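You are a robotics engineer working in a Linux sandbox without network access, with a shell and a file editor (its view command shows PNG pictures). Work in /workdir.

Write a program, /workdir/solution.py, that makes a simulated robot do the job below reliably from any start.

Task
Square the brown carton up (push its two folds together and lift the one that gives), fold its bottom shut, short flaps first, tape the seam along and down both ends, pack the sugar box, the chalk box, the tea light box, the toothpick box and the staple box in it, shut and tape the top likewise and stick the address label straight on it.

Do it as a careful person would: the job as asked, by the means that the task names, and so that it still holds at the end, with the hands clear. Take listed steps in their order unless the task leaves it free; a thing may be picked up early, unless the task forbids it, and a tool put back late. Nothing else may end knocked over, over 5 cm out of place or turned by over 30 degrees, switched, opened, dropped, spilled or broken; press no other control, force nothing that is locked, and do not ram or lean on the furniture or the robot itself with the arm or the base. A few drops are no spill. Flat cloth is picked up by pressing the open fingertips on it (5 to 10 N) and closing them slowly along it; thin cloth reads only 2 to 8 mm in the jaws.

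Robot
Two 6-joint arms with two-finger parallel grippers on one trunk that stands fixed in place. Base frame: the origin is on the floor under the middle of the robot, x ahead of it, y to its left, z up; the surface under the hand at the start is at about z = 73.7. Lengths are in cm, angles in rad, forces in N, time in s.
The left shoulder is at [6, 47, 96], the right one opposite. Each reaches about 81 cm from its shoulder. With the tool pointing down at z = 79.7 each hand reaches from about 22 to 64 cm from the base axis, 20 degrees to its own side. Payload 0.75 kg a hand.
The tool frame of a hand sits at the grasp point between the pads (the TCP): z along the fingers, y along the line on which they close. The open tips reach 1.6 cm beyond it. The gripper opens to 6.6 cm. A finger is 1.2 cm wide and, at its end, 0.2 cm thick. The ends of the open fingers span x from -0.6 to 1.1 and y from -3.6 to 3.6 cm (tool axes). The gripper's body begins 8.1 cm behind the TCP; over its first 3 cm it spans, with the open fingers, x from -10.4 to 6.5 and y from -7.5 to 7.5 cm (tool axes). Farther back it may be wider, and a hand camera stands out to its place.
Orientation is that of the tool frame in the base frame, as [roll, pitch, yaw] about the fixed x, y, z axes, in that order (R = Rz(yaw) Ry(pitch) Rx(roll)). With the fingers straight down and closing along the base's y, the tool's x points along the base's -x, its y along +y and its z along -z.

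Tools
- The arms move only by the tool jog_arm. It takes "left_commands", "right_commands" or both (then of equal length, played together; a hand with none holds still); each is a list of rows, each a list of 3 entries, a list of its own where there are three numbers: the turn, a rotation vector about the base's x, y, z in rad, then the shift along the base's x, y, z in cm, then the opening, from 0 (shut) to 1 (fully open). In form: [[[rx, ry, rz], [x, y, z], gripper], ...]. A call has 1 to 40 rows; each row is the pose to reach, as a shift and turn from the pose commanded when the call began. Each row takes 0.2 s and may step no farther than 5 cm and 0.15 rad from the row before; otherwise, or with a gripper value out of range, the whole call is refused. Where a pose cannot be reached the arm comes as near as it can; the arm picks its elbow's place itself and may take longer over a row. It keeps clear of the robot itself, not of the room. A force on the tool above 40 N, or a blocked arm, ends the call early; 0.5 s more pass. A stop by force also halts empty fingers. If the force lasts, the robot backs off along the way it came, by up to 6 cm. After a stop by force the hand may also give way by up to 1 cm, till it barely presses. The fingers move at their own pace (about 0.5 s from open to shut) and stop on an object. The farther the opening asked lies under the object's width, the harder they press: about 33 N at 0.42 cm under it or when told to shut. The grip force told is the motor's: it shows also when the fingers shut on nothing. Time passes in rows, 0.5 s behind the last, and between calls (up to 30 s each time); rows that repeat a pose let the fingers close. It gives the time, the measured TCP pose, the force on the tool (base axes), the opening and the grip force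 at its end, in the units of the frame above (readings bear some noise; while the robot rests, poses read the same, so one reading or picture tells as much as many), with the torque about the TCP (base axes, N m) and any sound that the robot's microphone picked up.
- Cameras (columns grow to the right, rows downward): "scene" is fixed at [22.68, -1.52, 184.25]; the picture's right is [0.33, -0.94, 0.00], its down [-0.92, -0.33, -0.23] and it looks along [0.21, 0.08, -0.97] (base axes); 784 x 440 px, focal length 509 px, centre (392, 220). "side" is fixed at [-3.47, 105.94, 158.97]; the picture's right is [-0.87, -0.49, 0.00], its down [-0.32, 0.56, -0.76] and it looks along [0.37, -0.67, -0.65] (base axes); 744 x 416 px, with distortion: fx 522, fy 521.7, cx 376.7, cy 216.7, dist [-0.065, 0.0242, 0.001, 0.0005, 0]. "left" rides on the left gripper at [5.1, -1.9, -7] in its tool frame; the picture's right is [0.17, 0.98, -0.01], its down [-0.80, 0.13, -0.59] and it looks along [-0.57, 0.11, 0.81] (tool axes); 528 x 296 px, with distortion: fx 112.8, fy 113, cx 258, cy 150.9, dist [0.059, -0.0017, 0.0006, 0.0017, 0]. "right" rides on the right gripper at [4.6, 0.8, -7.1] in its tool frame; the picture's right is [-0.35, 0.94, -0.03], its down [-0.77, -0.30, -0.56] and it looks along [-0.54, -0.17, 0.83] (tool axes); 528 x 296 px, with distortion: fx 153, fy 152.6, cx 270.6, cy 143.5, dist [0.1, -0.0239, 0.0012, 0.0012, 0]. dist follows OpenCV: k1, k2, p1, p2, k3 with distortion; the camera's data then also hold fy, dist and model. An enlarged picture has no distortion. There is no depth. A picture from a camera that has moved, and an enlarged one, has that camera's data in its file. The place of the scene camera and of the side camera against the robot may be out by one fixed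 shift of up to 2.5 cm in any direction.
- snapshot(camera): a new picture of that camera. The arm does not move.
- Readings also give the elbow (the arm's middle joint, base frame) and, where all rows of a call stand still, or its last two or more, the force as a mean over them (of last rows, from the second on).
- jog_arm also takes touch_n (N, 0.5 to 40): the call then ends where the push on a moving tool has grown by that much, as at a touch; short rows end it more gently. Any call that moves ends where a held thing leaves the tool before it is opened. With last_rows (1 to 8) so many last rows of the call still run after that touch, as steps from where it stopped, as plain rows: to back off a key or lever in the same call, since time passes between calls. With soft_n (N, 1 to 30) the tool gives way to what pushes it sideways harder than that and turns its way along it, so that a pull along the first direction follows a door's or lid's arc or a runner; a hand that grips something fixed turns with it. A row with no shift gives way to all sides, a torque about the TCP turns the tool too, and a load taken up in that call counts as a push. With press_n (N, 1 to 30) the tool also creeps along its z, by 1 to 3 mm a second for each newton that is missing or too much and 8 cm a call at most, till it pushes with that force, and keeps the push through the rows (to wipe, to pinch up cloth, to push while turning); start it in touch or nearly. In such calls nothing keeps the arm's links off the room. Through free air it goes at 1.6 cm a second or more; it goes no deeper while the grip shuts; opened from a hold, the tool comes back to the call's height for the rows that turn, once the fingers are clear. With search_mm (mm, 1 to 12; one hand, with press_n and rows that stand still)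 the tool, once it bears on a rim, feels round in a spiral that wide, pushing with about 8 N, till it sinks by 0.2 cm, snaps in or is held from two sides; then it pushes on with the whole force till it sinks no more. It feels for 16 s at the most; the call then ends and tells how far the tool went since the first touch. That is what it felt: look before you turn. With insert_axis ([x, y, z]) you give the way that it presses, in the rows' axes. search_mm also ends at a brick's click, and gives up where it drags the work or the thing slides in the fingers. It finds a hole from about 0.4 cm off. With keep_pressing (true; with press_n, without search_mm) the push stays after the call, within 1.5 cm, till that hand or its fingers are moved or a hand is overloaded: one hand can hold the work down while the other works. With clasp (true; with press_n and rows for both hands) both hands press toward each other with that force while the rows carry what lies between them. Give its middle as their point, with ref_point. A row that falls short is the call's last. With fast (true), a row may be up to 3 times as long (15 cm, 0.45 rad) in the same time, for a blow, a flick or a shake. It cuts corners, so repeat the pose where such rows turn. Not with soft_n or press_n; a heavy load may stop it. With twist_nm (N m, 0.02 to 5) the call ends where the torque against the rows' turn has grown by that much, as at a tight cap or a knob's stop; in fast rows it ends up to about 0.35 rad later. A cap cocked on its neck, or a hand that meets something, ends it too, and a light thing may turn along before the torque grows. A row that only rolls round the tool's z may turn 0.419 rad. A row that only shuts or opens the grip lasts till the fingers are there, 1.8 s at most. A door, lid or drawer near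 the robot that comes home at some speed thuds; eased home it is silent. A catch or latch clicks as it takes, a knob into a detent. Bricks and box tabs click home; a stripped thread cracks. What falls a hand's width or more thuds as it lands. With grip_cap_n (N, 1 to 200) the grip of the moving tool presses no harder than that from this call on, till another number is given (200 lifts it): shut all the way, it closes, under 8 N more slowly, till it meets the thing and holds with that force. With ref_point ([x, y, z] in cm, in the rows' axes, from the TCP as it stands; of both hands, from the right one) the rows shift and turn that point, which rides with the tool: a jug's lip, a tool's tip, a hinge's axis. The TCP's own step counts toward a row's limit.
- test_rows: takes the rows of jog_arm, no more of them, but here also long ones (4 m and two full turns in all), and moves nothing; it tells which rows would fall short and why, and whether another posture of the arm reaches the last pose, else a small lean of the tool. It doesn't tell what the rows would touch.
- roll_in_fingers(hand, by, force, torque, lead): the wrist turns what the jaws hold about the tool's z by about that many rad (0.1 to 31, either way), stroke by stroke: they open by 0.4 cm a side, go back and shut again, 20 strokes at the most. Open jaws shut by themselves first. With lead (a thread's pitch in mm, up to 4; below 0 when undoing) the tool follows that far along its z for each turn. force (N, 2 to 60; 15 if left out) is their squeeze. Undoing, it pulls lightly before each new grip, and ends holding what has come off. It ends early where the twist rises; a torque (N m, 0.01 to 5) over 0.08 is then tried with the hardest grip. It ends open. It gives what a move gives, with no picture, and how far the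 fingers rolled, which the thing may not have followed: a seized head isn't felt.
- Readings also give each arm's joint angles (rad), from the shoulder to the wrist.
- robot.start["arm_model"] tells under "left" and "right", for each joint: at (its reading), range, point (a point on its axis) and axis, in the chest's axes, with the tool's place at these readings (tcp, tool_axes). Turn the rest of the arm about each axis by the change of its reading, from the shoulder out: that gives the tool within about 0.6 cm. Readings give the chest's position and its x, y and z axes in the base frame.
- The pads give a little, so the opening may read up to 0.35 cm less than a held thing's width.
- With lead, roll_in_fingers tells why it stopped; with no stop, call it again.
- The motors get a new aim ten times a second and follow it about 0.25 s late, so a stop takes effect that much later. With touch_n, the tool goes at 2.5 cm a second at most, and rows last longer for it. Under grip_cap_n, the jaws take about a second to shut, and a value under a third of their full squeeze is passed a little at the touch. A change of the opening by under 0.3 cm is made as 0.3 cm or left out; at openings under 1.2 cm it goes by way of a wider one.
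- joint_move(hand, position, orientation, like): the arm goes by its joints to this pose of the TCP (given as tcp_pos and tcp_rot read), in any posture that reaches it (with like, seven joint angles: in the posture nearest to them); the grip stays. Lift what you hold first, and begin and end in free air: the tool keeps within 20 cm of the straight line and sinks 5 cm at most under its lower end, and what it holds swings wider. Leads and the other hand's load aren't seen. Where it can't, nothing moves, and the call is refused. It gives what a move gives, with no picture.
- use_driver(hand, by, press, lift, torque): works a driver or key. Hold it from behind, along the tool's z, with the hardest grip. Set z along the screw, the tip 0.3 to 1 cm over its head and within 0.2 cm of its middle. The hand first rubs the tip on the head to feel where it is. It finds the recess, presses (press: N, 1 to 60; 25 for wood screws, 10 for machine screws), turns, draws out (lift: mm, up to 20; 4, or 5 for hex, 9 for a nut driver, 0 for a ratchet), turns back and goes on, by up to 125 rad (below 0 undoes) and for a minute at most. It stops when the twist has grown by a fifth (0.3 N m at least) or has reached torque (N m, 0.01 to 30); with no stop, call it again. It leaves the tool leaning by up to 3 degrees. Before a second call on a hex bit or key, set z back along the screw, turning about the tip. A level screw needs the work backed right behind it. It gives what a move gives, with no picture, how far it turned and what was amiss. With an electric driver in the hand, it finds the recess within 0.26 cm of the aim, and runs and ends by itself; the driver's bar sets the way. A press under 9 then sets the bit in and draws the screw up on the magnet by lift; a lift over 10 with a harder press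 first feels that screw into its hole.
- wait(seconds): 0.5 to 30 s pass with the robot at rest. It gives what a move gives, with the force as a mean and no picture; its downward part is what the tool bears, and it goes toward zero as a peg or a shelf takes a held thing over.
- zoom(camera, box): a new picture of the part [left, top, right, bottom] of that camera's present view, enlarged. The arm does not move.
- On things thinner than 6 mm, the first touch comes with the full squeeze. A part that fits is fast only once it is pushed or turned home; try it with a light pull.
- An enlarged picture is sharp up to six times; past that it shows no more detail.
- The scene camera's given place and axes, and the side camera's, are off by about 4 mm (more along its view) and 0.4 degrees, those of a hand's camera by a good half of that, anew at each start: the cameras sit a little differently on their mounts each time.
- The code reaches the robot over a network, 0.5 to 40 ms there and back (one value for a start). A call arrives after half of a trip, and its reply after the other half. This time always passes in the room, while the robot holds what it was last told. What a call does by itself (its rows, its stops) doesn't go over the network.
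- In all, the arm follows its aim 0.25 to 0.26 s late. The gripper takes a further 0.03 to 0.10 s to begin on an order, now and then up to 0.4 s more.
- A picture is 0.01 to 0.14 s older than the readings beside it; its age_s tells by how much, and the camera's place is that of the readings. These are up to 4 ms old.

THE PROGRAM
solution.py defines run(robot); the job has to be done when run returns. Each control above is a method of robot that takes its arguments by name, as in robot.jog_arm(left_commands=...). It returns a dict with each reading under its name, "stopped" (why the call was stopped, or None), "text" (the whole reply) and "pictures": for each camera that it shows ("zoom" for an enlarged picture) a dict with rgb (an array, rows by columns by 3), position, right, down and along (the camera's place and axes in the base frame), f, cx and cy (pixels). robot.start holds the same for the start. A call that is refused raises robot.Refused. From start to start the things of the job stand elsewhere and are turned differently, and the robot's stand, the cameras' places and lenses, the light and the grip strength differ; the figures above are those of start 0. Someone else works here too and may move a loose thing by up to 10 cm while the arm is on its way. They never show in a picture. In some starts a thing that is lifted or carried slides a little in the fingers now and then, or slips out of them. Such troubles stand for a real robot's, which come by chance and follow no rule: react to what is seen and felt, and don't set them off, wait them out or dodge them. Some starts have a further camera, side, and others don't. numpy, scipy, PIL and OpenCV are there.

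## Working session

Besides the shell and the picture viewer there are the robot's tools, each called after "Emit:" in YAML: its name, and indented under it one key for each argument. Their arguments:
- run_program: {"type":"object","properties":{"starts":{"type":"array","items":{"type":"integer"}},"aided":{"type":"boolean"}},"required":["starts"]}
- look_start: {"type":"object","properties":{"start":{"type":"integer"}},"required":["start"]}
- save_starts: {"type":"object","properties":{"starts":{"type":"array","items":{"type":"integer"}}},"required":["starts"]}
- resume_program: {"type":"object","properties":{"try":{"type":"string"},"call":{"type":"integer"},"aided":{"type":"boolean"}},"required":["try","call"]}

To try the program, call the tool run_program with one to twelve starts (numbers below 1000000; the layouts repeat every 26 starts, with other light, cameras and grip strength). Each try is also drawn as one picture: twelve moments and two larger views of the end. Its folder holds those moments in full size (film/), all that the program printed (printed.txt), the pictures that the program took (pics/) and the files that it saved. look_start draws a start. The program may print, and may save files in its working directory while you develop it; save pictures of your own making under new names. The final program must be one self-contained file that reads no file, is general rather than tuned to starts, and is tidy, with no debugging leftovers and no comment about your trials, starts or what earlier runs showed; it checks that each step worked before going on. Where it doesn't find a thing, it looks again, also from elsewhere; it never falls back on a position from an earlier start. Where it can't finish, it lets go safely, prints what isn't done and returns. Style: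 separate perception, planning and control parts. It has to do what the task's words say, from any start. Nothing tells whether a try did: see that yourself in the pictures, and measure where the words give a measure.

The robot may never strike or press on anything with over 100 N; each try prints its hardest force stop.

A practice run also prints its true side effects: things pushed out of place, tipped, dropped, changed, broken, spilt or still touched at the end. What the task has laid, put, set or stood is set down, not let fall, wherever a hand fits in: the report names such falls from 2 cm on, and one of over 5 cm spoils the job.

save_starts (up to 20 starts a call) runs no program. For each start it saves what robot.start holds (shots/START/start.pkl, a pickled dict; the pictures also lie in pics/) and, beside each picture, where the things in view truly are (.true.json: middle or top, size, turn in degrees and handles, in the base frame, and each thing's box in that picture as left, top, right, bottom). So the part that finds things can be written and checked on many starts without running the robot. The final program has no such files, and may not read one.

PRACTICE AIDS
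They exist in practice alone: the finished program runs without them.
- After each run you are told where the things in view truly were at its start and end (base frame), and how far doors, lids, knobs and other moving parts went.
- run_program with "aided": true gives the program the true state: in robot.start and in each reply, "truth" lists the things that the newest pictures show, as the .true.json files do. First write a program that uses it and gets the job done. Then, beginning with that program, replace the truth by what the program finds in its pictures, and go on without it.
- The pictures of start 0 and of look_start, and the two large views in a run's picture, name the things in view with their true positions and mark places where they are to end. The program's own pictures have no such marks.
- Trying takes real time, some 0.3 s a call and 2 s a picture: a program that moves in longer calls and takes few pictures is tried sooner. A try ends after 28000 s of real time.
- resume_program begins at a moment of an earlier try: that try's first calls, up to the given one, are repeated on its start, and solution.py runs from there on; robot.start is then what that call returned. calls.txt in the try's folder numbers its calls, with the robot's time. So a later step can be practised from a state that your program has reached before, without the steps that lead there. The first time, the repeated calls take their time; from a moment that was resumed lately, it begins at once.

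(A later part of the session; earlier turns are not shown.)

```bash
cd /workdir && wc -l src/*.py && cat src/51_job_carton.py
```

```text
   192 src/00_head.py
    32 src/05_arm.py
    69 src/15_things.py
   443 src/20_sight.py
   427 src/30_plan.py
    62 src/31_plan_pack.py
   201 src/32_plan_tape.py
    40 src/33_plan_label.py
   218 src/40_arms.py
   275 src/50_job.py
   317 src/51_job_carton.py
   245 src/52_job_tape.py
    51 src/54_job_pack.py
    53 src/56_job_label.py
    96 src/58_job_run.py
  2721 total

    # Squaring the carton up

    def set_gun_aside(self):
        """Slides the tape gun away from the carton's fold and the bench or, where its way isn't free, lays it elsewhere."""
        work, room = self.work, [apply(self.flat, block(1.5, (-24, -17), (0, 10)))]
        if not self.slide_gun(spot for spot in gun_spots(work, work.gun, room)
                              if not crowds_bench(work, spot, 0.8) and fold_starts(self.flat, spot, 1.3)):
            self.move_gun(room + bench_room(work))

    def make_room(self):
        """Moves boxes and tape gun out of the way of the hands that will open the carton."""
        work = self.work
        for _ in range(14):
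            room = needed_room(self.flat)
            crowding = [name for name, T in work.boxes.items() if distance(lattice([apply(T, box_corners(name))]), room) < 0]
            if crowding:
                self.set_box_aside(min(crowding, key=lambda name: np.linalg.norm(work.boxes[name][:3, 3] - SHOULDER["left"])),
                                   room)
                continue
            if fold_starts(self.flat, work.gun) and not crowds_bench(work, work.gun):
                return
            self.set_gun_aside()
            self.survey()
        raise Halt("the things round the carton could not be moved aside")

    def fold_tip(self, hand):
        return apply(self.arms.pose(hand), FOLD_FINGER[hand])

    def touch_folds(self, heights):
        """Sets a fingertip of each hand against its fold, at a height over the table. Returns the hands' poses."""
        arms = self.arms
        for _ in range(3):
            self.persist(self.make_room, self.survey, CARRYING_TRIES)
            starts = fold_starts(self.flat, self.work.gun)
            beside = both(lambda hand: off_fold(hand, self.flat, starts[hand]))
            arms.gap.update(FOLD_GAP)
            self.travel(**both(lambda hand: [raised(beside[hand], 7), starts[hand], on_fold(hand, self.flat, starts[hand], 90)]))
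            if self.flat_unmoved():
                break
        arms.move(**both(lambda hand: raised(beside[hand], 0.6)), speed=8, hold=1)
        table = {}
        for _ in range(8):
            if len(table) < 2:
                arms.move(**{hand: raised(arms.aim[hand], -0.35) for hand in HANDS if hand not in table})
                table = {hand: self.fold_tip(hand)[2] for hand in HANDS if arms.force(hand)[2] > 7} | table
        check(len(table) == 2, "the fingertips did not find the table")
        for _ in range(18):
            low = both(lambda hand: table[hand] + heights[hand] - self.fold_tip(hand)[2])
            steps = {hand: np.sign(by) * np.clip(abs(by), 0.12, 0.3) for hand, by in low.items() if not -0.14 < by < 0.1}
            if steps:
                arms.move(**{hand: raised(arms.aim[hand], step) for hand, step in steps.items()}, speed=2)
        arms.drag = both(lambda _: np.zeros(6))
        arms.move(**both(lambda hand: starts[hand] @ inv(beside[hand]) @ arms.aim[hand]), speed=2)
        return both(lambda hand: at(self.fold_tip(hand), starts[hand][:3, :3], FOLD_FINGER[hand]))

    def push_folds(self, starts, steps):
        """Pushes the folds together; each step is an angle of the carton and a force. Returns how far apart they are."""
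        left, right = (apply(starts[hand], FOLD_FINGER[hand]) * [1, 1, 0] for hand in HANDS)
        along, across, strongest = self.flat[:3, 0], unit(left - right), strongest_push(left, right)
        for angle, force in steps:
            self.arms.move(**both(lambda hand: on_fold(hand, self.flat, starts[hand], angle)), speed=3.5,
                           push=both(lambda hand: -SIDE[hand] * min(force, strongest) * rot(along, -0.41 * angle) @ across))
        return np.linalg.norm(self.fold_tip("left") - self.fold_tip("right"))

    def start_opening(self, heights):
        """Pushes the folds together, touched at these heights over the table, till one gives. Returns the poses that began it."""
        starts = self.touch_folds(dict(zip(HANDS, heights)))
        width = self.push_folds(starts, [(2, 5)])
        check(width > 35.3, "a fingertip went over its fold")
        narrower = width - self.push_folds(starts, [(5, 20), (12, 18), (22, 14), (30, 6)])
        if not 0.5 < narrower < 2.4:
            self.push_folds(starts, [(5, 4)])
            raise Halt("the fold did not give")
        return starts

    def open_carton(self, starts):
        """Lifts the fold that has given till the walls stand square."""
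        self.push_folds(starts, [(40, 5), (55, 4), (72, 4), (90, 3)])
        self.flat = pose(centring(self.flat)) @ self.flat

    def overbend(self):
        """Leans the opened carton over so far that it springs back square."""
        arms, flat, across = self.arms, self.flat, self.flat[:3, 1]
        arms.go("right", push=3 * across - 8 * Z)
        arms.bear("right", 10)
        top = on_upper_wall(flat)
        arms.go("left", [backed(arms.aim["left"], 6), pose(14 * across + 2.5 * Z) @ top, raised(top, 2.5), raised(top, 0.3)],
                push=0 * Z)
        check(arms.bear("left", 11), "the carton did not open")
        arms.move(right=backed(arms.aim["right"], 6), push={"right": 0 * Z, "left": 2 * across - 4 * Z}, speed=6)
        leaning = [pose(fold_arc(flat, angle) - fold_arc(flat, 90)) @ arms.aim["left"] for angle in range(89, 135, 9)]
        arms.go("left", leaning, push=-4 * Z, speed=5)
        arms.call("wait", seconds=8)
        arms.go("left", leaning[::-1] + [raised(leaning[0], 3)], push=0 * Z, speed=6)
        angle = self.see_gape()
        check(angle > 65, "the carton has sunk shut again")
        self.see_tube(self.flat @ pose((7.3 - HALF_WIDTH * cos(angle)) * Y))

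    def flatten(self):
        """Presses the carton, which may stand part open, flat till it stays so."""
        angle = self.see_gape()
        arms, (hand, path) = self.arms, flattening(self.flat, angle)
        arms.gap[hand] = 0.0
        self.travel(**{hand: path})
        arms.go(hand, path[1:-1], push=-5 * Z, speed=5)
        arms.bear(hand, 9, 1.2)
        for _ in range(2):
            arms.call("wait", seconds=30)
        arms.go(hand, path[-1], push=0 * Z)
        self.survey()

    # Turning and moving the carton

    def grip_flaps(self, paths):
        """Goes along the paths, shuts the fingers and checks that each hand has a flap."""
        self.arms.move(**paths, speed=7)
        self.arms.move(gap=dict.fromkeys(paths, 0), hold=4, grip_cap_n=200)
        check(all(0.08 < self.arms.opening(hand) < 0.9 for hand in paths), "a flap was missed")

    def upend(self):
        """Takes the lying carton by the two short flaps that face the robot and stands it up."""
        arms, middle, approach, turning = self.arms, self.work.bench("upending"), {}, {}
        for hand in HANDS:
            approach[hand], turning[hand] = upending(hand, self.tube, middle, self.foot)
        arms.gap.update(both(lambda _: 6.0))
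        self.travel(**both(lambda hand: approach[hand] + turning[hand]))
        self.grip_flaps(approach)
        arms.move(**turning, speed=7)
        self.expect_carton(lying(middle, self.foot, 90), OPEN)

    def turn_to_bench(self):
        """Lifts the upright carton by its short flaps and turns it to where both hands can work on it."""
        arms, upright, bench = self.arms, raised(self.carton, 0.5), self.bench
        holds = both(lambda hand: flap_grip(hand, -15, 5, 1))
        if apart(arms.aim["left"], upright) > 25:
            arms.gap.update(both(lambda _: 6.0))
            self.travel(**both(lambda hand: [raised(upright @ holds[hand], 6), bench @ holds[hand]]))
        for hand in HANDS:  # one at a time, since the carton may stand out over the table's edge
            arms.go(hand, gap=max(3.5, arms.gap[hand]), hold=3)
            self.grip_flaps({hand: upright @ holds[hand]})
        arms.move(**both(lambda hand: [raised(blend(upright, raised(bench, 0.5), share), up) @ holds[hand]
                                       for share, up in ((0, 1.5), (0.33, 1.5), (0.66, 1.5), (1, 1.5), (1, 0.2))]), speed=8)
        arms.move(gap=both(lambda _: 3), hold=3)
        arms.move(**both(lambda hand: raised(bench @ holds[hand], 4.5)), speed=6)
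        self.expect_carton(bench, OPEN)
        self.park()
        self.see_carton(OPEN)

    def stand_up(self, purpose):
        self.bench = self.work.bench(purpose, self.foot)
        self.persist(self.upend, lambda: self.see_tube(self.tube, self.foot > LID + 1))
        self.persist(self.turn_to_bench, lambda: self.see_carton(OPEN))

    def lay_down(self):
        """Lifts the carton between the fingertips, off its middle, so that it swings over, and lays it on a long wall."""
        arms, ground, goal = self.arms, raised(self.carton, -self.foot), pose([42, 0, self.work.table])

        def pivots(*steps):
            return both(lambda hand: [pivoting(hand, blend(ground, goal, share), x, z, out, pitch[hand])
                                      for share, x, z, out in steps])

        def clasp(share):
            return both(lambda hand: -3.5 * SIDE[hand] * blend(ground, goal, share)[:3, 1])

        pitch = both(lambda hand: pivoting_pitch(hand, ground))
        arms.gap.update(both(lambda _: 0.0))
        self.travel(**pivots((0, -5, 22, 3), (0, -5, 11, 0), (1, 0, 13, 0)))
        self.see_carton(SHUT)
        ground = raised(self.carton, -self.foot)
        arms.move(**pivots((0, -5, 22, 3), (0, -5, 11, 2.5)))
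        arms.settle(*HANDS)
        arms.move(**pivots((0, -5, 11, -0.4)), push=clasp(0), speed=3, hold=1)
        arms.move(**pivots((0, -4, 14, -0.4), (0, -2, 17, -0.4), (0, -2, 19, -0.4)), speed=4, hold=3)
        for share in (0.5, 1):
            arms.move(**pivots(*((s, 2 * s - 2, 19, -0.4) for s in (share - 0.25, share))), push=clasp(share), speed=6)
        arms.move(**pivots((1, 0, 12.9, -0.4)), speed=4, hold=1)
        arms.move(**pivots((1, 0, 12.9, 3)), push=both(lambda _: 0 * Z), speed=4)
        arms.move(**pivots((1, 0, 22, 4)))
        self.see_tube(goal @ pose(1.65 * X), False)
        self.foot = LID + BOARD / 2

    def slide_carton(self, goal, flaps):
        """Takes the carton between the fingertips and slides it to a place."""
        arms, paths = self.arms, clasping(self.work, self.carton, goal)
        arms.gap.update(both(lambda _: 0.0))
        self.travel(**paths)
        arms.move(**both(lambda hand: paths[hand][1]))
        for steps in ((2,), (3, 4, 5, 6), (7, 8, 9, 10)):
            along = blend(self.carton, goal, (np.mean(steps) - 2) / 8)[:3, 1]
            arms.move(**both(lambda hand: [paths[hand][step] for step in steps]),
                      push=both(lambda hand: -4.5 * SIDE[hand] * along), speed=4)
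        arms.move(**both(lambda hand: paths[hand][-2]), push=both(lambda _: 0 * Z), speed=4)
        arms.move(**both(lambda hand: paths[hand][-1]))
        self.expect_carton(goal, flaps)
        self.park()
        self.see_carton(flaps)

    def centre_carton(self, flaps):
        """Slides the carton back to the bench if it has strayed. Returns its pose."""
        if travel_time(self.carton, self.bench, 1.8, 4.5) > 1:
            self.slide_carton(self.bench, flaps)
        return self.carton

    def push_carton(self, goal):
        """Pushes the carton by its end wall, with the gun going along over it."""
        arms, shift = self.arms, goal @ inv(self.carton)
        arms.gap["left"] = FULL_OPENING
        self.travel(left=[self.carton @ wall_push(3, 12), self.carton @ wall_push(0), goal @ wall_push(0), lid_hold(goal, 0)])
        arms.go("left", [self.carton @ wall_push(1.5), self.carton @ wall_push(0)], speed=8)
        arms.move(**both(lambda hand: shift @ arms.aim[hand]), push={"left": -2 * goal[:3, 1]}, speed=4)
        arms.go("left", goal @ wall_push(1.5), push=0 * Z)
        arms.go("left", goal @ wall_push(3, 12), gap=0)
        self.carton = goal
        self.see_carton(SHUT)

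    # Folding the flaps

    def fold_short_flap(self, hand, other):
        """Folds a hand's short flap well past shut, so that it stays mostly down, while the other hand backs the far end wall."""
        arms, carton = self.arms, self.carton
        backing, inward = sliding(self.work, other, carton, carton, (3.2, 2))[:3], -SIDE[hand] * carton[:3, 1]

        def pushing(*angles, up=0.0):
            return [raised(carton @ short_flap_push(hand, angle), up) for angle in angles]

        self.travel(**{hand: pushing(-20, 135, up=4.5), other: backing})
        arms.move(**{hand: pushing(-20, -20), other: backing[1:]}, speed=8)
        for angles, force in (((-5, 10), 5), ((25, 40), 5), ((60, 80, 100), 1)):
            arms.move(**{hand: pushing(*angles)}, push={hand: force * inward - 3 * sin(angles[-1]) * Z, other: -force * inward},
                      speed=8)
        arms.move(**{hand: pushing(120, 135)}, push={hand: -1.5 * inward - 3 * Z, other: 0 * Z}, speed=8)
        check(arms.overshoot(hand)[2] < 1.2, "a short flap did not go down")
        arms.call("wait", seconds=12)
        arms.go(hand, pushing(120, 90, 60), push=0 * Z, speed=8)
        arms.move(**{hand: pushing(40, up=2) + pushing(20, up=5), other: backing[1::-1]}, speed=8)

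    def fold_short_flaps(self, splay):
        self.centre_carton((0, -8, -splay, -8))
        self.arms.gap.update(both(lambda _: 0.0))
        for hand, other, flaps in (("right", "left", (0, -8, -splay, 70)), ("left", "right", (0, 70, -splay, 70))):
            self.fold_short_flap(hand, other)
            self.park()
            check(self.see_carton(flaps)[2 - SIDE[hand]] > 35, "a short flap did not stay down")

    def fold_far_flap(self, far, span):
        """Takes the far long flap and folds it nearly shut. Till it covers the short flaps, the right hand holds them down."""
        arms, rest = self.arms, self.far_flap
        arms.gap.update(left=5.0, right=FULL_OPENING)
        self.travel(left=[far(rest, 8, 4), far(rest), far(45), far(80)])
        arms.go("left", far(rest, 4.5, 2.5 * cos(2 * rest)))
        self.grip_flaps({"left": far(rest)})
        if not rest:
            self.travel(right=[span(12), span(0)])
            arms.go("right", [span(8), span(0)], speed=6)
            arms.go("left", [far(15), far(30), far(45)], speed=5)
            self.far_flap = 36
            arms.move([far(45), far(68)], [span(4), span(10)], speed=6)
        arms.go("left", [far(68), far(80)], speed=6)

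    def fold_long_flaps(self, splay):
        """Folds the far long flap over the short ones, then the near one over all three."""
        arms, carton = self.arms, self.centre_carton((self.far_flap, 80, -splay, 80))

        def far(*how):
            return carton @ far_flap_grip(12 if splay else 0, *how)

        def near(angle, up=0.0):
            return raised(carton @ near_flap_push(angle), up)

        self.fold_far_flap(far, lambda up: carton @ spanning(-3.8 if splay else -0.8, up))
        self.expect_carton(carton, (80, 90, -splay, 90))
        self.travel(right=[near(-18 - splay, 5), near(0), near(90)])
        arms.go("right", near(-18 - splay))
        for angles in ((-splay, -splay / 2), (0, 20), (40, 55), (68, 80)):
            level = 6 * cos(angles[-1]) * carton[:3, 0]
            arms.move(right=[near(angle) for angle in angles], push={"right": level - 6 * sin(angles[-1]) * Z, "left": -level},
                      speed=5)
        check(np.linalg.norm(arms.overshoot("right")[:2]) < 2.5, "the near flap did not go down")
        arms.move(gap={"left": 1.5}, push={"right": -9 * Z, "left": 0 * Z}, hold=2)
        arms.go("left", far(78, 4.5), speed=5)
        arms.go("right", [near(85), near(90, -0.4)], speed=3, push=-18 * Z)
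        arms.go("left", pose(8 * Z + 4 * carton[:3, 0]) @ far(40, 10))
        arms.call("wait", seconds=12)
        arms.go("right", [near(90, 3), near(90, 9)], speed=5, push=0 * Z)
        self.expect_carton(carton, FOLDED)
        self.park()
        check(min(self.see_carton(FOLDED)[::2]) > 25 and flaps_showing(self.sight.look(self.work.carton), self.carton) > 0.5,
              "a long flap did not stay down")

    def fold_flaps(self, splay):
        self.far_flap = 0
        self.persist(lambda: self.fold_short_flaps(splay), lambda: self.see_carton((0, 40, -splay, 40)))
        self.persist(lambda: self.fold_long_flaps(splay), lambda: self.see_carton((self.far_flap, 80, -splay / 2, 80)))

    def splay_near_flap(self):
        """Bends the near long flap outward, so that the left hand's camera bracket finds room over it."""
        arms, carton, lean = self.arms, self.carton, splaying_lean(self.carton)

        def on_flap(*how):
            return carton @ splaying(lean, *how)

        arms.gap.update(left=5.0, right=0.0)
        self.travel(left=[carton @ steadying(6), carton @ steadying()])
        self.grip_flaps({"left": carton @ steadying()})
        self.travel(right=[on_flap(32, 7), on_flap(-95)])
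        arms.go("right", on_flap(32), speed=8)
        for angles in ((0, -20, -40), (-60, -80, -98)):
            outward = -5 * cos(angles[-1]) * carton[:3, 0]
            arms.move(right=[on_flap(angle) for angle in angles], speed=5,
                      push={"right": outward + 5 * sin(angles[-1]) * Z, "left": -outward / 2 - 6 * Z})
        arms.call("wait", seconds=12)
        arms.go("right", [on_flap(-70), on_flap(-40), on_flap(-40, 8)], push=0 * Z, speed=6)
        arms.go("left", gap=4, push=0 * Z, hold=2)
        arms.go("left", carton @ steadying(6), speed=8)
        self.park()
        check(self.see_carton((0, 0, -SPLAY, 0))[2] < -40, "the near flap did not stay open")
```

```bash
cd /workdir && cat src/58_job_run.py && cat dev/b.sh dev/final.sh exp/m2.py exp/m3.py dev/ed.py
```

```text
    # The steps of the job, in their order

    def calibrate(self):
        """Learns where the hands truly are, and where the scene camera is, from views of the flat carton."""
        arms = self.arms
        self.survey()
        for hand in HANDS:
            found = first((found for found in map(self.measure_arm, [hand] * 3) if found),
                          f"the {hand} arm could not be measured")
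            arms.zero[hand], arms.base[hand], arms.mount[hand] = found
            arms.aim[hand] = arms.pose(hand)
        middle = pose(np.mean([SHOULDER[hand] - apply(arms.base[hand], SHOULDER[hand]) for hand in HANDS], axis=0))
        self.sight.correction, self.work.table = middle, self.work.table + middle[2, 3]
        for hand in HANDS:
            arms.base[hand], arms.aim[hand] = middle @ arms.base[hand], middle @ arms.aim[hand]
        self.survey()
        self.gun_home = self.work.gun

    def square_up(self):
        def attempt():
            self.open_carton(self.persist(lambda: self.start_opening(next(heights)), self.survey, 5))
            self.overbend()

        heights = cycle(((0.24, 0.8), (0.38, 0.9), (0.3, 0.68)))
        self.persist(attempt, self.flatten)

    def shut_bottom(self):
        self.stand_up("folding the bottom")
        self.fold_flaps(0)

    def tape_bottom(self):
        self.tape(lambda: bench_room(self.work))

    def fill(self):
        self.persist(self.lay_down, lambda: self.see_carton(SHUT))
        self.stand_up("packing")
        self.persist(self.splay_near_flap, lambda: self.see_carton((0, 0, -SPLAY / 2, 0)))
        self.centre_carton((0, 0, -SPLAY, 0))
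        self.pack()

    def shut_top(self):
        self.see_carton((0, 0, -SPLAY, 0))
        self.bench = self.work.bench("folding the top", self.foot)
        self.fold_flaps(SPLAY)

    def tape_top(self):
        goal = self.work.bench("labelling", self.foot)
        self.tape(lambda: label_room(self.work, self.carton, goal))
        self.persist(lambda: self.slide_carton(goal, SHUT), lambda: self.see_carton(SHUT))

    def stick_label(self):
        hold = level = seen = None
        for _ in range(5):
            if hold is None:
                level = self.persist(self.peel_label)
            elif (seen := self.lay_label(hold)) is not None:
                break
            hold = self.show_label(level)
        check(seen is not None, "the label did not stay on the carton")
        check(abs(wrap(heading(seen[:3, 0]) - heading(self.carton[:3, 1]))) < 5, "the label does not lie straight")

    def return_gun(self):
        """Brings the gun back to where it was at the start, unless it lies there."""
        for _ in range(5):
            if travel_time(self.locate_gun() @ GUN_MIDDLE, self.gun_home @ GUN_MIDDLE, 2.5, 12) < 1:
                return
            self.persist(lambda: self.slide_gun([self.gun_home]) or self.free_gun() or self.move_gun(), self.locate_gun)
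        raise Halt("the tape gun is not back in its place")

    def tidy_up(self):
        if distance(apply(self.gun_home, lattice(GUN_BLOCKS, 2.5)), self.work.carton) < 4:
            aside = pose(6 * Y) @ self.carton
            self.persist(lambda: self.slide_carton(aside, SHUT), lambda: self.see_carton(SHUT))
        self.return_gun()


STEPS = {"find the things": Job.calibrate, "square the carton up": Job.square_up, "fold the bottom shut": Job.shut_bottom,
         "tape the bottom": Job.tape_bottom, "pack the boxes": Job.fill, "fold the top shut": Job.shut_top,
         "tape the top": Job.tape_top, "stick the label on": Job.stick_label, "put the tape gun back": Job.tidy_up}


def run(robot):
    job, undone = Job(robot), list(STEPS)
    try:
        while undone:
            STEPS[undone[0]](job)
            undone.pop(0)
        print("The carton is packed, taped and labelled.")
    except Halt as failure:
        job.let_go()
        if job.gun_home is not None:
            with suppress(Halt):
                job.return_gun()
                undone.pop()
        print(f"Stopped: {failure}. Not done: {', '.join(undone) or 'nothing'}.")
#!/bin/bash
# b.sh mainfile : build dev solution from src + spy
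cd /workdir; cat src/*.py exp/spy.py "$@" > solution.py; python3 -m py_compile solution.py
#!/bin/bash
cd /workdir; cat src/*.py > solution.py; python3 -m py_compile solution.py && python3 - <<'P'
import re,ast,collections
s=open('/workdir/solution.py').read(); c=collections.Counter(re.findall(r'\w+',s)); t=ast.parse(s)
names={n.name for n in ast.walk(t) if isinstance(n,(ast.FunctionDef,ast.ClassDef))}|{n.id for n in ast.walk(t) if isinstance(n,ast.Name) and isinstance(n.ctx,ast.Store)}|{a.asname or a.name for n in ast.walk(t) if isinstance(n,(ast.Import,ast.ImportFrom)) for a in n.names}|{n.attr for n in ast.walk(t) if isinstance(n,ast.Attribute) and isinstance(n.ctx,ast.Store)}
print('unused',[n for n in names if c[n]<2 and n!='run'])
for f in ast.walk(t):
    if isinstance(f,ast.FunctionDef):
        st={n.id for n in ast.walk(f) if isinstance(n,ast.Name) and isinstance(n.ctx,ast.Store)}|{a.arg for a in f.args.args}; ld={n.id for n in ast.walk(f) if isinstance(n,ast.Name) and isinstance(n.ctx,ast.Load)}
        if st-ld-{'_','self'}: print('local',f.name,st-ld-{'_','self'})
L=s.split('\n'); print(len(L),'lines; over 140:',sum(len(l)>140 for l in L),'max',max(map(len,L)),'; 3 blank lines:',len(re.findall(r'\n\n\n\n',s)), '; short gaps:',re.findall(r'[^\n]\n\n?(?=((?:def|class) \w+))',s))
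P
def steps(j,start=0):
    for n,f in list(STEPS.items())[start:]: f(j); ck(f.__name__)
    t=SPY.truth.get('address label'); keep(j.look_over_table(),'end')
    if t: log('label',apply(inv(j.carton),t['centre']),wrap(t['yaw']-SPY.truth['brown carton']['yaw'],90),t['foot_top_z'])
def main(robot): steps(begin(robot)); legs()
def main(robot):
    j=begin(robot,('153_start1061',242)); A=j.arms; A.reading=robot.start; SPY.n=236; flat=j.flat
    top=on_upper_wall(flat); top=raised(top,87.6-apply(top,TIP)[2]); A.aim['left']=top; A.gap['left']=0.0; A.push['left']=2*flat[:3,1]-4*Z
    A.aim['left']=raised(top,2); A.sent['left']=A.commands('left',[raised(top,1),top],[A.push['left']]*2)[-1]; A.aim['left']=top
    log(A.tip('left'),apply(top,TIP)); side('s',A.tip('left'),40); keep(j.sight.look(j.work.carton),'sc')
    leaning=[pose(fold_arc(flat, angle) - fold_arc(flat, 90)) @ top for angle in range(89, 135, 9)]
    for part in (leaning,):
        A.go('left',part,push=-4*Z,speed=5); side('s',A.tip('left'),40); keep(j.sight.look(j.work.carton),'sc')
import re
def sub(f,*pairs):
    f='/workdir/'+(f if '/' in f else 'src/%s.py'%f); s=open(f).read()
    for a,b in pairs:
        assert a in s,a
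        s=s.replace(a,b)
    open(f,'w').write(s)
def redef(f,text):
    """replace (or append) each top-level def or method in text"""
    f='/workdir/'+(f if '/' in f else 'src/%s.py'%f); s=open(f).read(); ind='    ' if text.lstrip('\n').startswith('    ') else ''
    for part in re.split(r'\n(?=%sdef )'%ind,'\n'+text.strip('\n'))[1:]:
        name=re.match(r'\s*def (\w+)',part)[1]; part=part.rstrip('\n')+'\n'
        m=re.search(r'^%sdef %s\(.*\n(?:\n*%s    .*\n)*'%(ind,name,ind),s,re.M)
        s=s[:m.start()]+part+s[m.end():] if m else s+('\n' if ind else '\n\n')+part
    open(f,'w').write(s)
def undef(f,*names):
    f='/workdir/'+(f if '/' in f else 'src/%s.py'%f); s=open(f).read()
    for name in names:
        m=re.search(r'\n+^( *)def %s\(.*\n(?:\n*\1    .*\n)*'%name,s,re.M); s=s[:m.start()]+'\n'+s[m.end():]
    open(f,'w').write(s)
```

```bash
cd /workdir && cat src/00_head.py src/15_things.py
```

```text
"""Squares up a flat carton, folds and tapes its bottom, packs five boxes in it, folds and tapes its top and labels it.

Lengths are in cm and forces in N. Joint angles are in rad, all other angles in degrees.
A pose is a 4 x 4 matrix, and a solid is an array of the corners of a convex body.
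"""
import re
from contextlib import suppress
from functools import lru_cache, partial
from itertools import chain, cycle, islice, product

import cv2
import numpy as np
from scipy import ndimage, optimize
from scipy.spatial.transform import Rotation

# ====================================================================================================
# Geometry
# ====================================================================================================

X, Y, Z = np.eye(3)
HANDS = ("left", "right")
SIDE = {"left": 1, "right": -1}


class Halt(Exception):
    """A step has failed."""


def both(each):
    return {hand: each(hand) for hand in HANDS}


def unit(v):
    v = np.asarray(v, float)
    return v / np.linalg.norm(v, axis=-1, keepdims=True)


def rot(axis, degrees):
    return Rotation.from_rotvec(unit(axis) * np.radians(degrees)).as_matrix()


def rotvec(R):
    return Rotation.from_matrix(R[:3, :3]).as_rotvec()


def pose(p=(0, 0, 0), R=np.eye(3)):
    T = np.eye(4)
    T[:3, :3], T[:3, 3] = R, p
    return T


def nudged(x, y, z, *degrees):
    return pose([x, y, z], Rotation.from_rotvec(np.radians(degrees)).as_matrix())


def inv(T):
    return pose(-T[:3, :3].T @ T[:3, 3], T[:3, :3].T)


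def apply(T, points):
    return np.asarray(points, float) @ T[:3, :3].T + T[:3, 3]


def blend(A, B, s):
    turn = Rotation.from_rotvec(s * rotvec(B[:3, :3] @ A[:3, :3].T)).as_matrix()
    return pose(A[:3, 3] + s * (B[:3, 3] - A[:3, 3]), turn @ A[:3, :3])


def travel_time(A, B, speed, turn):
    return max(np.linalg.norm(B[:3, 3] - A[:3, 3]) / speed, np.degrees(np.linalg.norm(rotvec(B[:3, :3] @ A[:3, :3].T))) / turn)


def apart(A, B):
    return np.linalg.norm(A[:3, 3] - B[:3, 3])


def tool_axes(fingers, bracket):
    """Tool orientation from the way the fingers point and the side on which the camera bracket stands out."""
    z = unit(fingers)
    x = -unit(np.asarray(bracket, float) - z * np.dot(z, bracket))
    return np.column_stack([x, np.cross(z, x), z])


def cos(degrees):
    return np.cos(np.radians(degrees))


def sin(degrees):
    return np.sin(np.radians(degrees))


def place(x, y, z, yaw):
    return pose([x, y, z], rz(np.radians(yaw)))


def heading(direction):
    return np.degrees(np.arctan2(direction[1], direction[0]))


def wrap(degrees, period=360):
    return (degrees + period / 2) % period - period / 2


def block(x, y, z):
    """Corners of a block; a single number stands for a span from minus to plus that number."""
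    x, y, z = (span if np.ndim(span) else (-span, span) for span in (x, y, z))
    return np.array([[a, b, c] for a in x for b in y for c in z], float)


def moved(T, solids):
    return [apply(T, solid) for solid in solids]


def drum(centre, radius, z):
    return np.array([[centre[0] + radius * cos(a), centre[1] + radius * sin(a), c] for a in range(0, 360, 15) for c in z])


# ====================================================================================================
# The arms
# ====================================================================================================

SHOULDER = {"left": np.array([6.0, 47.0, 96.0]), "right": np.array([6.0, -47.0, 96.0])}
MIRROR = {"left": np.array([-1, 1, 1, -1, 1, -1]), "right": np.ones(6)}
UPPER_ARM, FOREARM, HAND_LENGTH = np.array([5.955, 0.0, 30.0]), 30.0, 19.97
JOINT_LOW = np.array([-3.054, -1.815, 0.035, -3.054, -1.832, -3.054])
JOINT_HIGH = np.array([3.054, 1.221, 3.106, 3.054, 2.199, 3.054])
FLANGE = np.array([[0.0, 0, 1], [0, 1, 0], [-1, 0, 0]])


def rx(a):
    return np.array([[1, 0, 0], [0, np.cos(a), -np.sin(a)], [0, np.sin(a), np.cos(a)]])


def ry(a):
    return np.array([[np.cos(a), 0, np.sin(a)], [0, 1, 0], [-np.sin(a), 0, np.cos(a)]])


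def rz(a):
    return np.array([[np.cos(a), -np.sin(a), 0], [np.sin(a), np.cos(a), 0], [0, 0, 1]])


def forward(hand, q):
    """Tool pose, elbow and wrist for six joint angles (signs as on the right arm)."""
    elbow = SHOULDER[hand] + rz(q[0]) @ ry(q[1]) @ UPPER_ARM
    R = rz(q[0]) @ ry(q[1] + q[2] - np.pi / 2)
    wrist = elbow + R[:, 0] * FOREARM
    R = R @ rx(q[3]) @ ry(q[4]) @ rx(q[5])
    return pose(wrist + R[:, 0] * HAND_LENGTH, R @ FLANGE), elbow, wrist


def inverse(hand, T, near=None):
    """Elbow-up joint angles for a tool pose, nearest to a posture; None where it is too far."""
    d = T[:3, 3] - T[:3, 2] * HAND_LENGTH - SHOULDER[hand]
    span, upper = np.linalg.norm(d), np.linalg.norm(UPPER_ARM)
    if not 5 < span < upper + FOREARM:
        return None
    rise = np.arctan2(d[2], np.hypot(d[0], d[1]))
    at_shoulder = np.arccos((upper ** 2 + span ** 2 - FOREARM ** 2) / (2 * upper * span))
    at_wrist = np.arccos((FOREARM ** 2 + span ** 2 - upper ** 2) / (2 * FOREARM * span))
    q0, q1 = np.arctan2(d[1], d[0]), np.arctan2(UPPER_ARM[2], UPPER_ARM[0]) - rise - at_shoulder
    pitch = at_wrist - rise
    W = (rz(q0) @ ry(pitch)).T @ T[:3, :3] @ FLANGE.T
    q3, q4, q5 = np.arctan2(W[1, 0], -W[2, 0]), np.arccos(np.clip(W[0, 0], -1, 1)), np.arctan2(W[0, 1], W[0, 2])
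    q = np.array([q0, q1, pitch - q1 + np.pi / 2, q3, q4, q5])
    if near is None:
        return q
    both = np.array([q, q * [1, 1, 1, 1, -1, 1] + [0, 0, 0, np.pi, 0, np.pi]])
    both = near + (both - near + np.pi) % (2 * np.pi) - np.pi
    return both[np.argmin(np.abs(both - near).sum(axis=1))]


def joint_margins(hand, poses, q):
    """The least room, in rad, that each joint keeps from its limits and from a straight elbow or wrist along a path."""
    least = np.full(6, np.inf)
    for T in poses:
        options = postures(hand, T)
        if not options:
            return -np.full(6, np.inf)
        q = q + (options[int(q[4] < 0)] - q + np.pi) % (2 * np.pi) - np.pi
        bends = [np.inf, np.inf, q[2] - 0.35, np.inf, min(abs(q[4]) - 0.1, 3 * abs(q[4]) - 0.45), np.inf]
        least = np.min([least, q - JOINT_LOW, JOINT_HIGH - q, bends], axis=0)
    return least


def postures(hand, T):
    """The joint angles that give a tool pose, with the wrist bent either way."""
    q = inverse(hand, T)
    return [] if q is None else [q, (q * [1, 1, 1, 1, -1, 1] + [0, 0, 0, np.pi, 0, np.pi] + np.pi) % (2 * np.pi) - np.pi]


def best_margin(hand, poses):
    return max((joint_margins(hand, poses, q).min() for q in postures(hand, poses[0])), default=-np.inf)


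# ====================================================================================================
# The things of the job
# ====================================================================================================

# Boxes have their frame in their middle, x along their length.
BOXES = {"sugar box": ((10.5, 5.0, 3.6), "orange"), "tea light box": ((8.2, 4.2, 3.4), "red"),
         "toothpick box": ((7.0, 4.8, 3.4), "yellow"), "chalk box": ((8.8, 5.2, 2.2), "green"),
         "staple box": ((6.6, 4.0, 2.6), "blue")}

# The tape gun has its frame in the handle's middle, x toward the roller and z away from the side plate.
GUN_HEIGHT, GUN_MIDDLE, ROLLER, ROLLER_RADIUS = 2.9, pose([9.35, 1.75, 0]), np.array([23.55, -3.35, 0.0]), 1.15
GUN_BOSS = np.array([13.0, 2.5, 2.4])
GUN_HANDLE, GUN_ROLL = block((-6, 6.9), 1.05, 1.6), drum(GUN_BOSS, 5.5, (-2.4, 2.4))
GUN_HUB, GUN_ROLLER = drum(GUN_BOSS, 3.75, (2.4,)), drum(ROLLER, ROLLER_RADIUS, (-2.6, 2.6))
GUN_PLATE = np.array([[x, y, -2.75] for x, y in ((6, -1.2), (6, 1.2), (13, 5.5), (24, -2.3), (24, -4.4))])
GUN_BLOCKS = [block((-6, 6), 1.1, 1.6), block((6, 8), 1.3, 2.9), block((18, 24.7), (-4.5, 1), 2.9),
              *(apply(place(*GUN_BOSS[:2], 0, yaw), block(5.4, 2.2, 2.9)) for yaw in range(0, 180, 45))]

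# The label's frame is in its middle, x from its free end into the feeder.
LABEL, LABEL_HEIGHT, FEEDER = block(5.7, 3.8, 0.0), 7.55, block((-2.6, 7.7), 6.3, (-7.5, -0.1))
LABEL_END = block((-5.7, -2.6), 3.8, (-0.4, 0.1))

# The carton's frame is in its middle, y along the seam and z toward the flaps that are being worked on.
HALF_WIDTH, HALF_LENGTH, LONG_HINGE, SHORT_HINGE, FLAP, BOARD = 7.5, 10.5, 5.05, 4.65, 7.6, 0.4
LID = LONG_HINGE + BOARD / 2
OPEN, FOLDED, SHUT = (0, -8, 0, -8), (50, 85, 50, 85), (90, 90, 90, 90)  # angles of the four flaps
FLAT_CARTON = block(12.7, 17.8, (0.0, 1.3))
FLAT_LAYERS = [block(12.7, (-3, 17.8), (0, 0.4)), block(12.3, (-17.8, -3), (0.25, 0.65)),
               block(12.3, (3, 17.8), (0.6, 1.0)), block(12.7, (-17.8, 3), (0.9, 1.3))]

# The gripper's rail, body, bracket, camera and wrist in the tool frame, and the platform that the arms stand on.
HAND_BODY = [block(1.8, 7.5, (-10, -7.6)), block(3.2, 4, (-10, -7.6)), block((-10.6, 1.5), 2.5, (-14, -10)),
             block((3.9, 6.8), 2.7, (-9, -6.7)), block(3, 3, (-23, -14))]
PLATFORM = block((-20, 17.5), 62, (60, 83.6))
ARM_MOUNTS = [block(9.5, 9.5, (-12.4, 4)) + SHOULDER[hand] for hand in HANDS]


def hand_solids(gap):
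    finger = block(1, (0, 1), (-7.6, 1.6)) * np.tile([[3.3, 3.0, 1], [0.85, 0.25, 1]], (4, 1)) + [0.25, gap / 2, 0]
    return [finger, finger * [1, -1, 1], *HAND_BODY]


def arm_solids(hand, q, gap):
    T, elbow, wrist = forward(hand, q)
    links = [apply(pose(elbow, tool_axes(end - elbow, rz(q[0]) @ Y)), block(3.5, 3, (-3, 32))) for end in (SHOULDER[hand], wrist)]
    return moved(T, hand_solids(gap)) + links


def box_corners(name):
    return block(*np.array(BOXES[name][0]) / 2)


def gaping(angle):
    """The carton, in the frame that it has when flat, opened at its folds by an angle."""
    lower = block(12.5, (-3.4, 18.0), (0.0, 0.8))
    return [np.vstack([lower, lower + 2 * HALF_WIDTH * (sin(angle) * Z - cos(angle) * Y)])]


def carton_panels(upper=(0, 0, 0, 0), lower=True, shear=0.0):
    """Walls and flaps of the opened carton. upper: how far the flaps at +x, +y, -x and -y are folded in, in degrees."""
    panels = []
    for side, angle in enumerate(upper):
        out, half, hinge = (HALF_LENGTH, HALF_WIDTH, SHORT_HINGE) if side % 2 else (HALF_WIDTH, HALF_LENGTH, LONG_HINGE)
        wall = block((out, out + BOARD), half + BOARD / 2, (-hinge - FLAP * lower, hinge))
        flap = apply(pose([out, 0, hinge], ry(-np.radians(angle))), block((0, BOARD), half - 0.3, (0, FLAP)))
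        panels += [panel @ rz(side * np.pi / 2).T @ [[cos(shear), sin(shear), 0], [0, 1, 0], [0, 0, 1]] for panel in (wall, flap)]
    return panels
```

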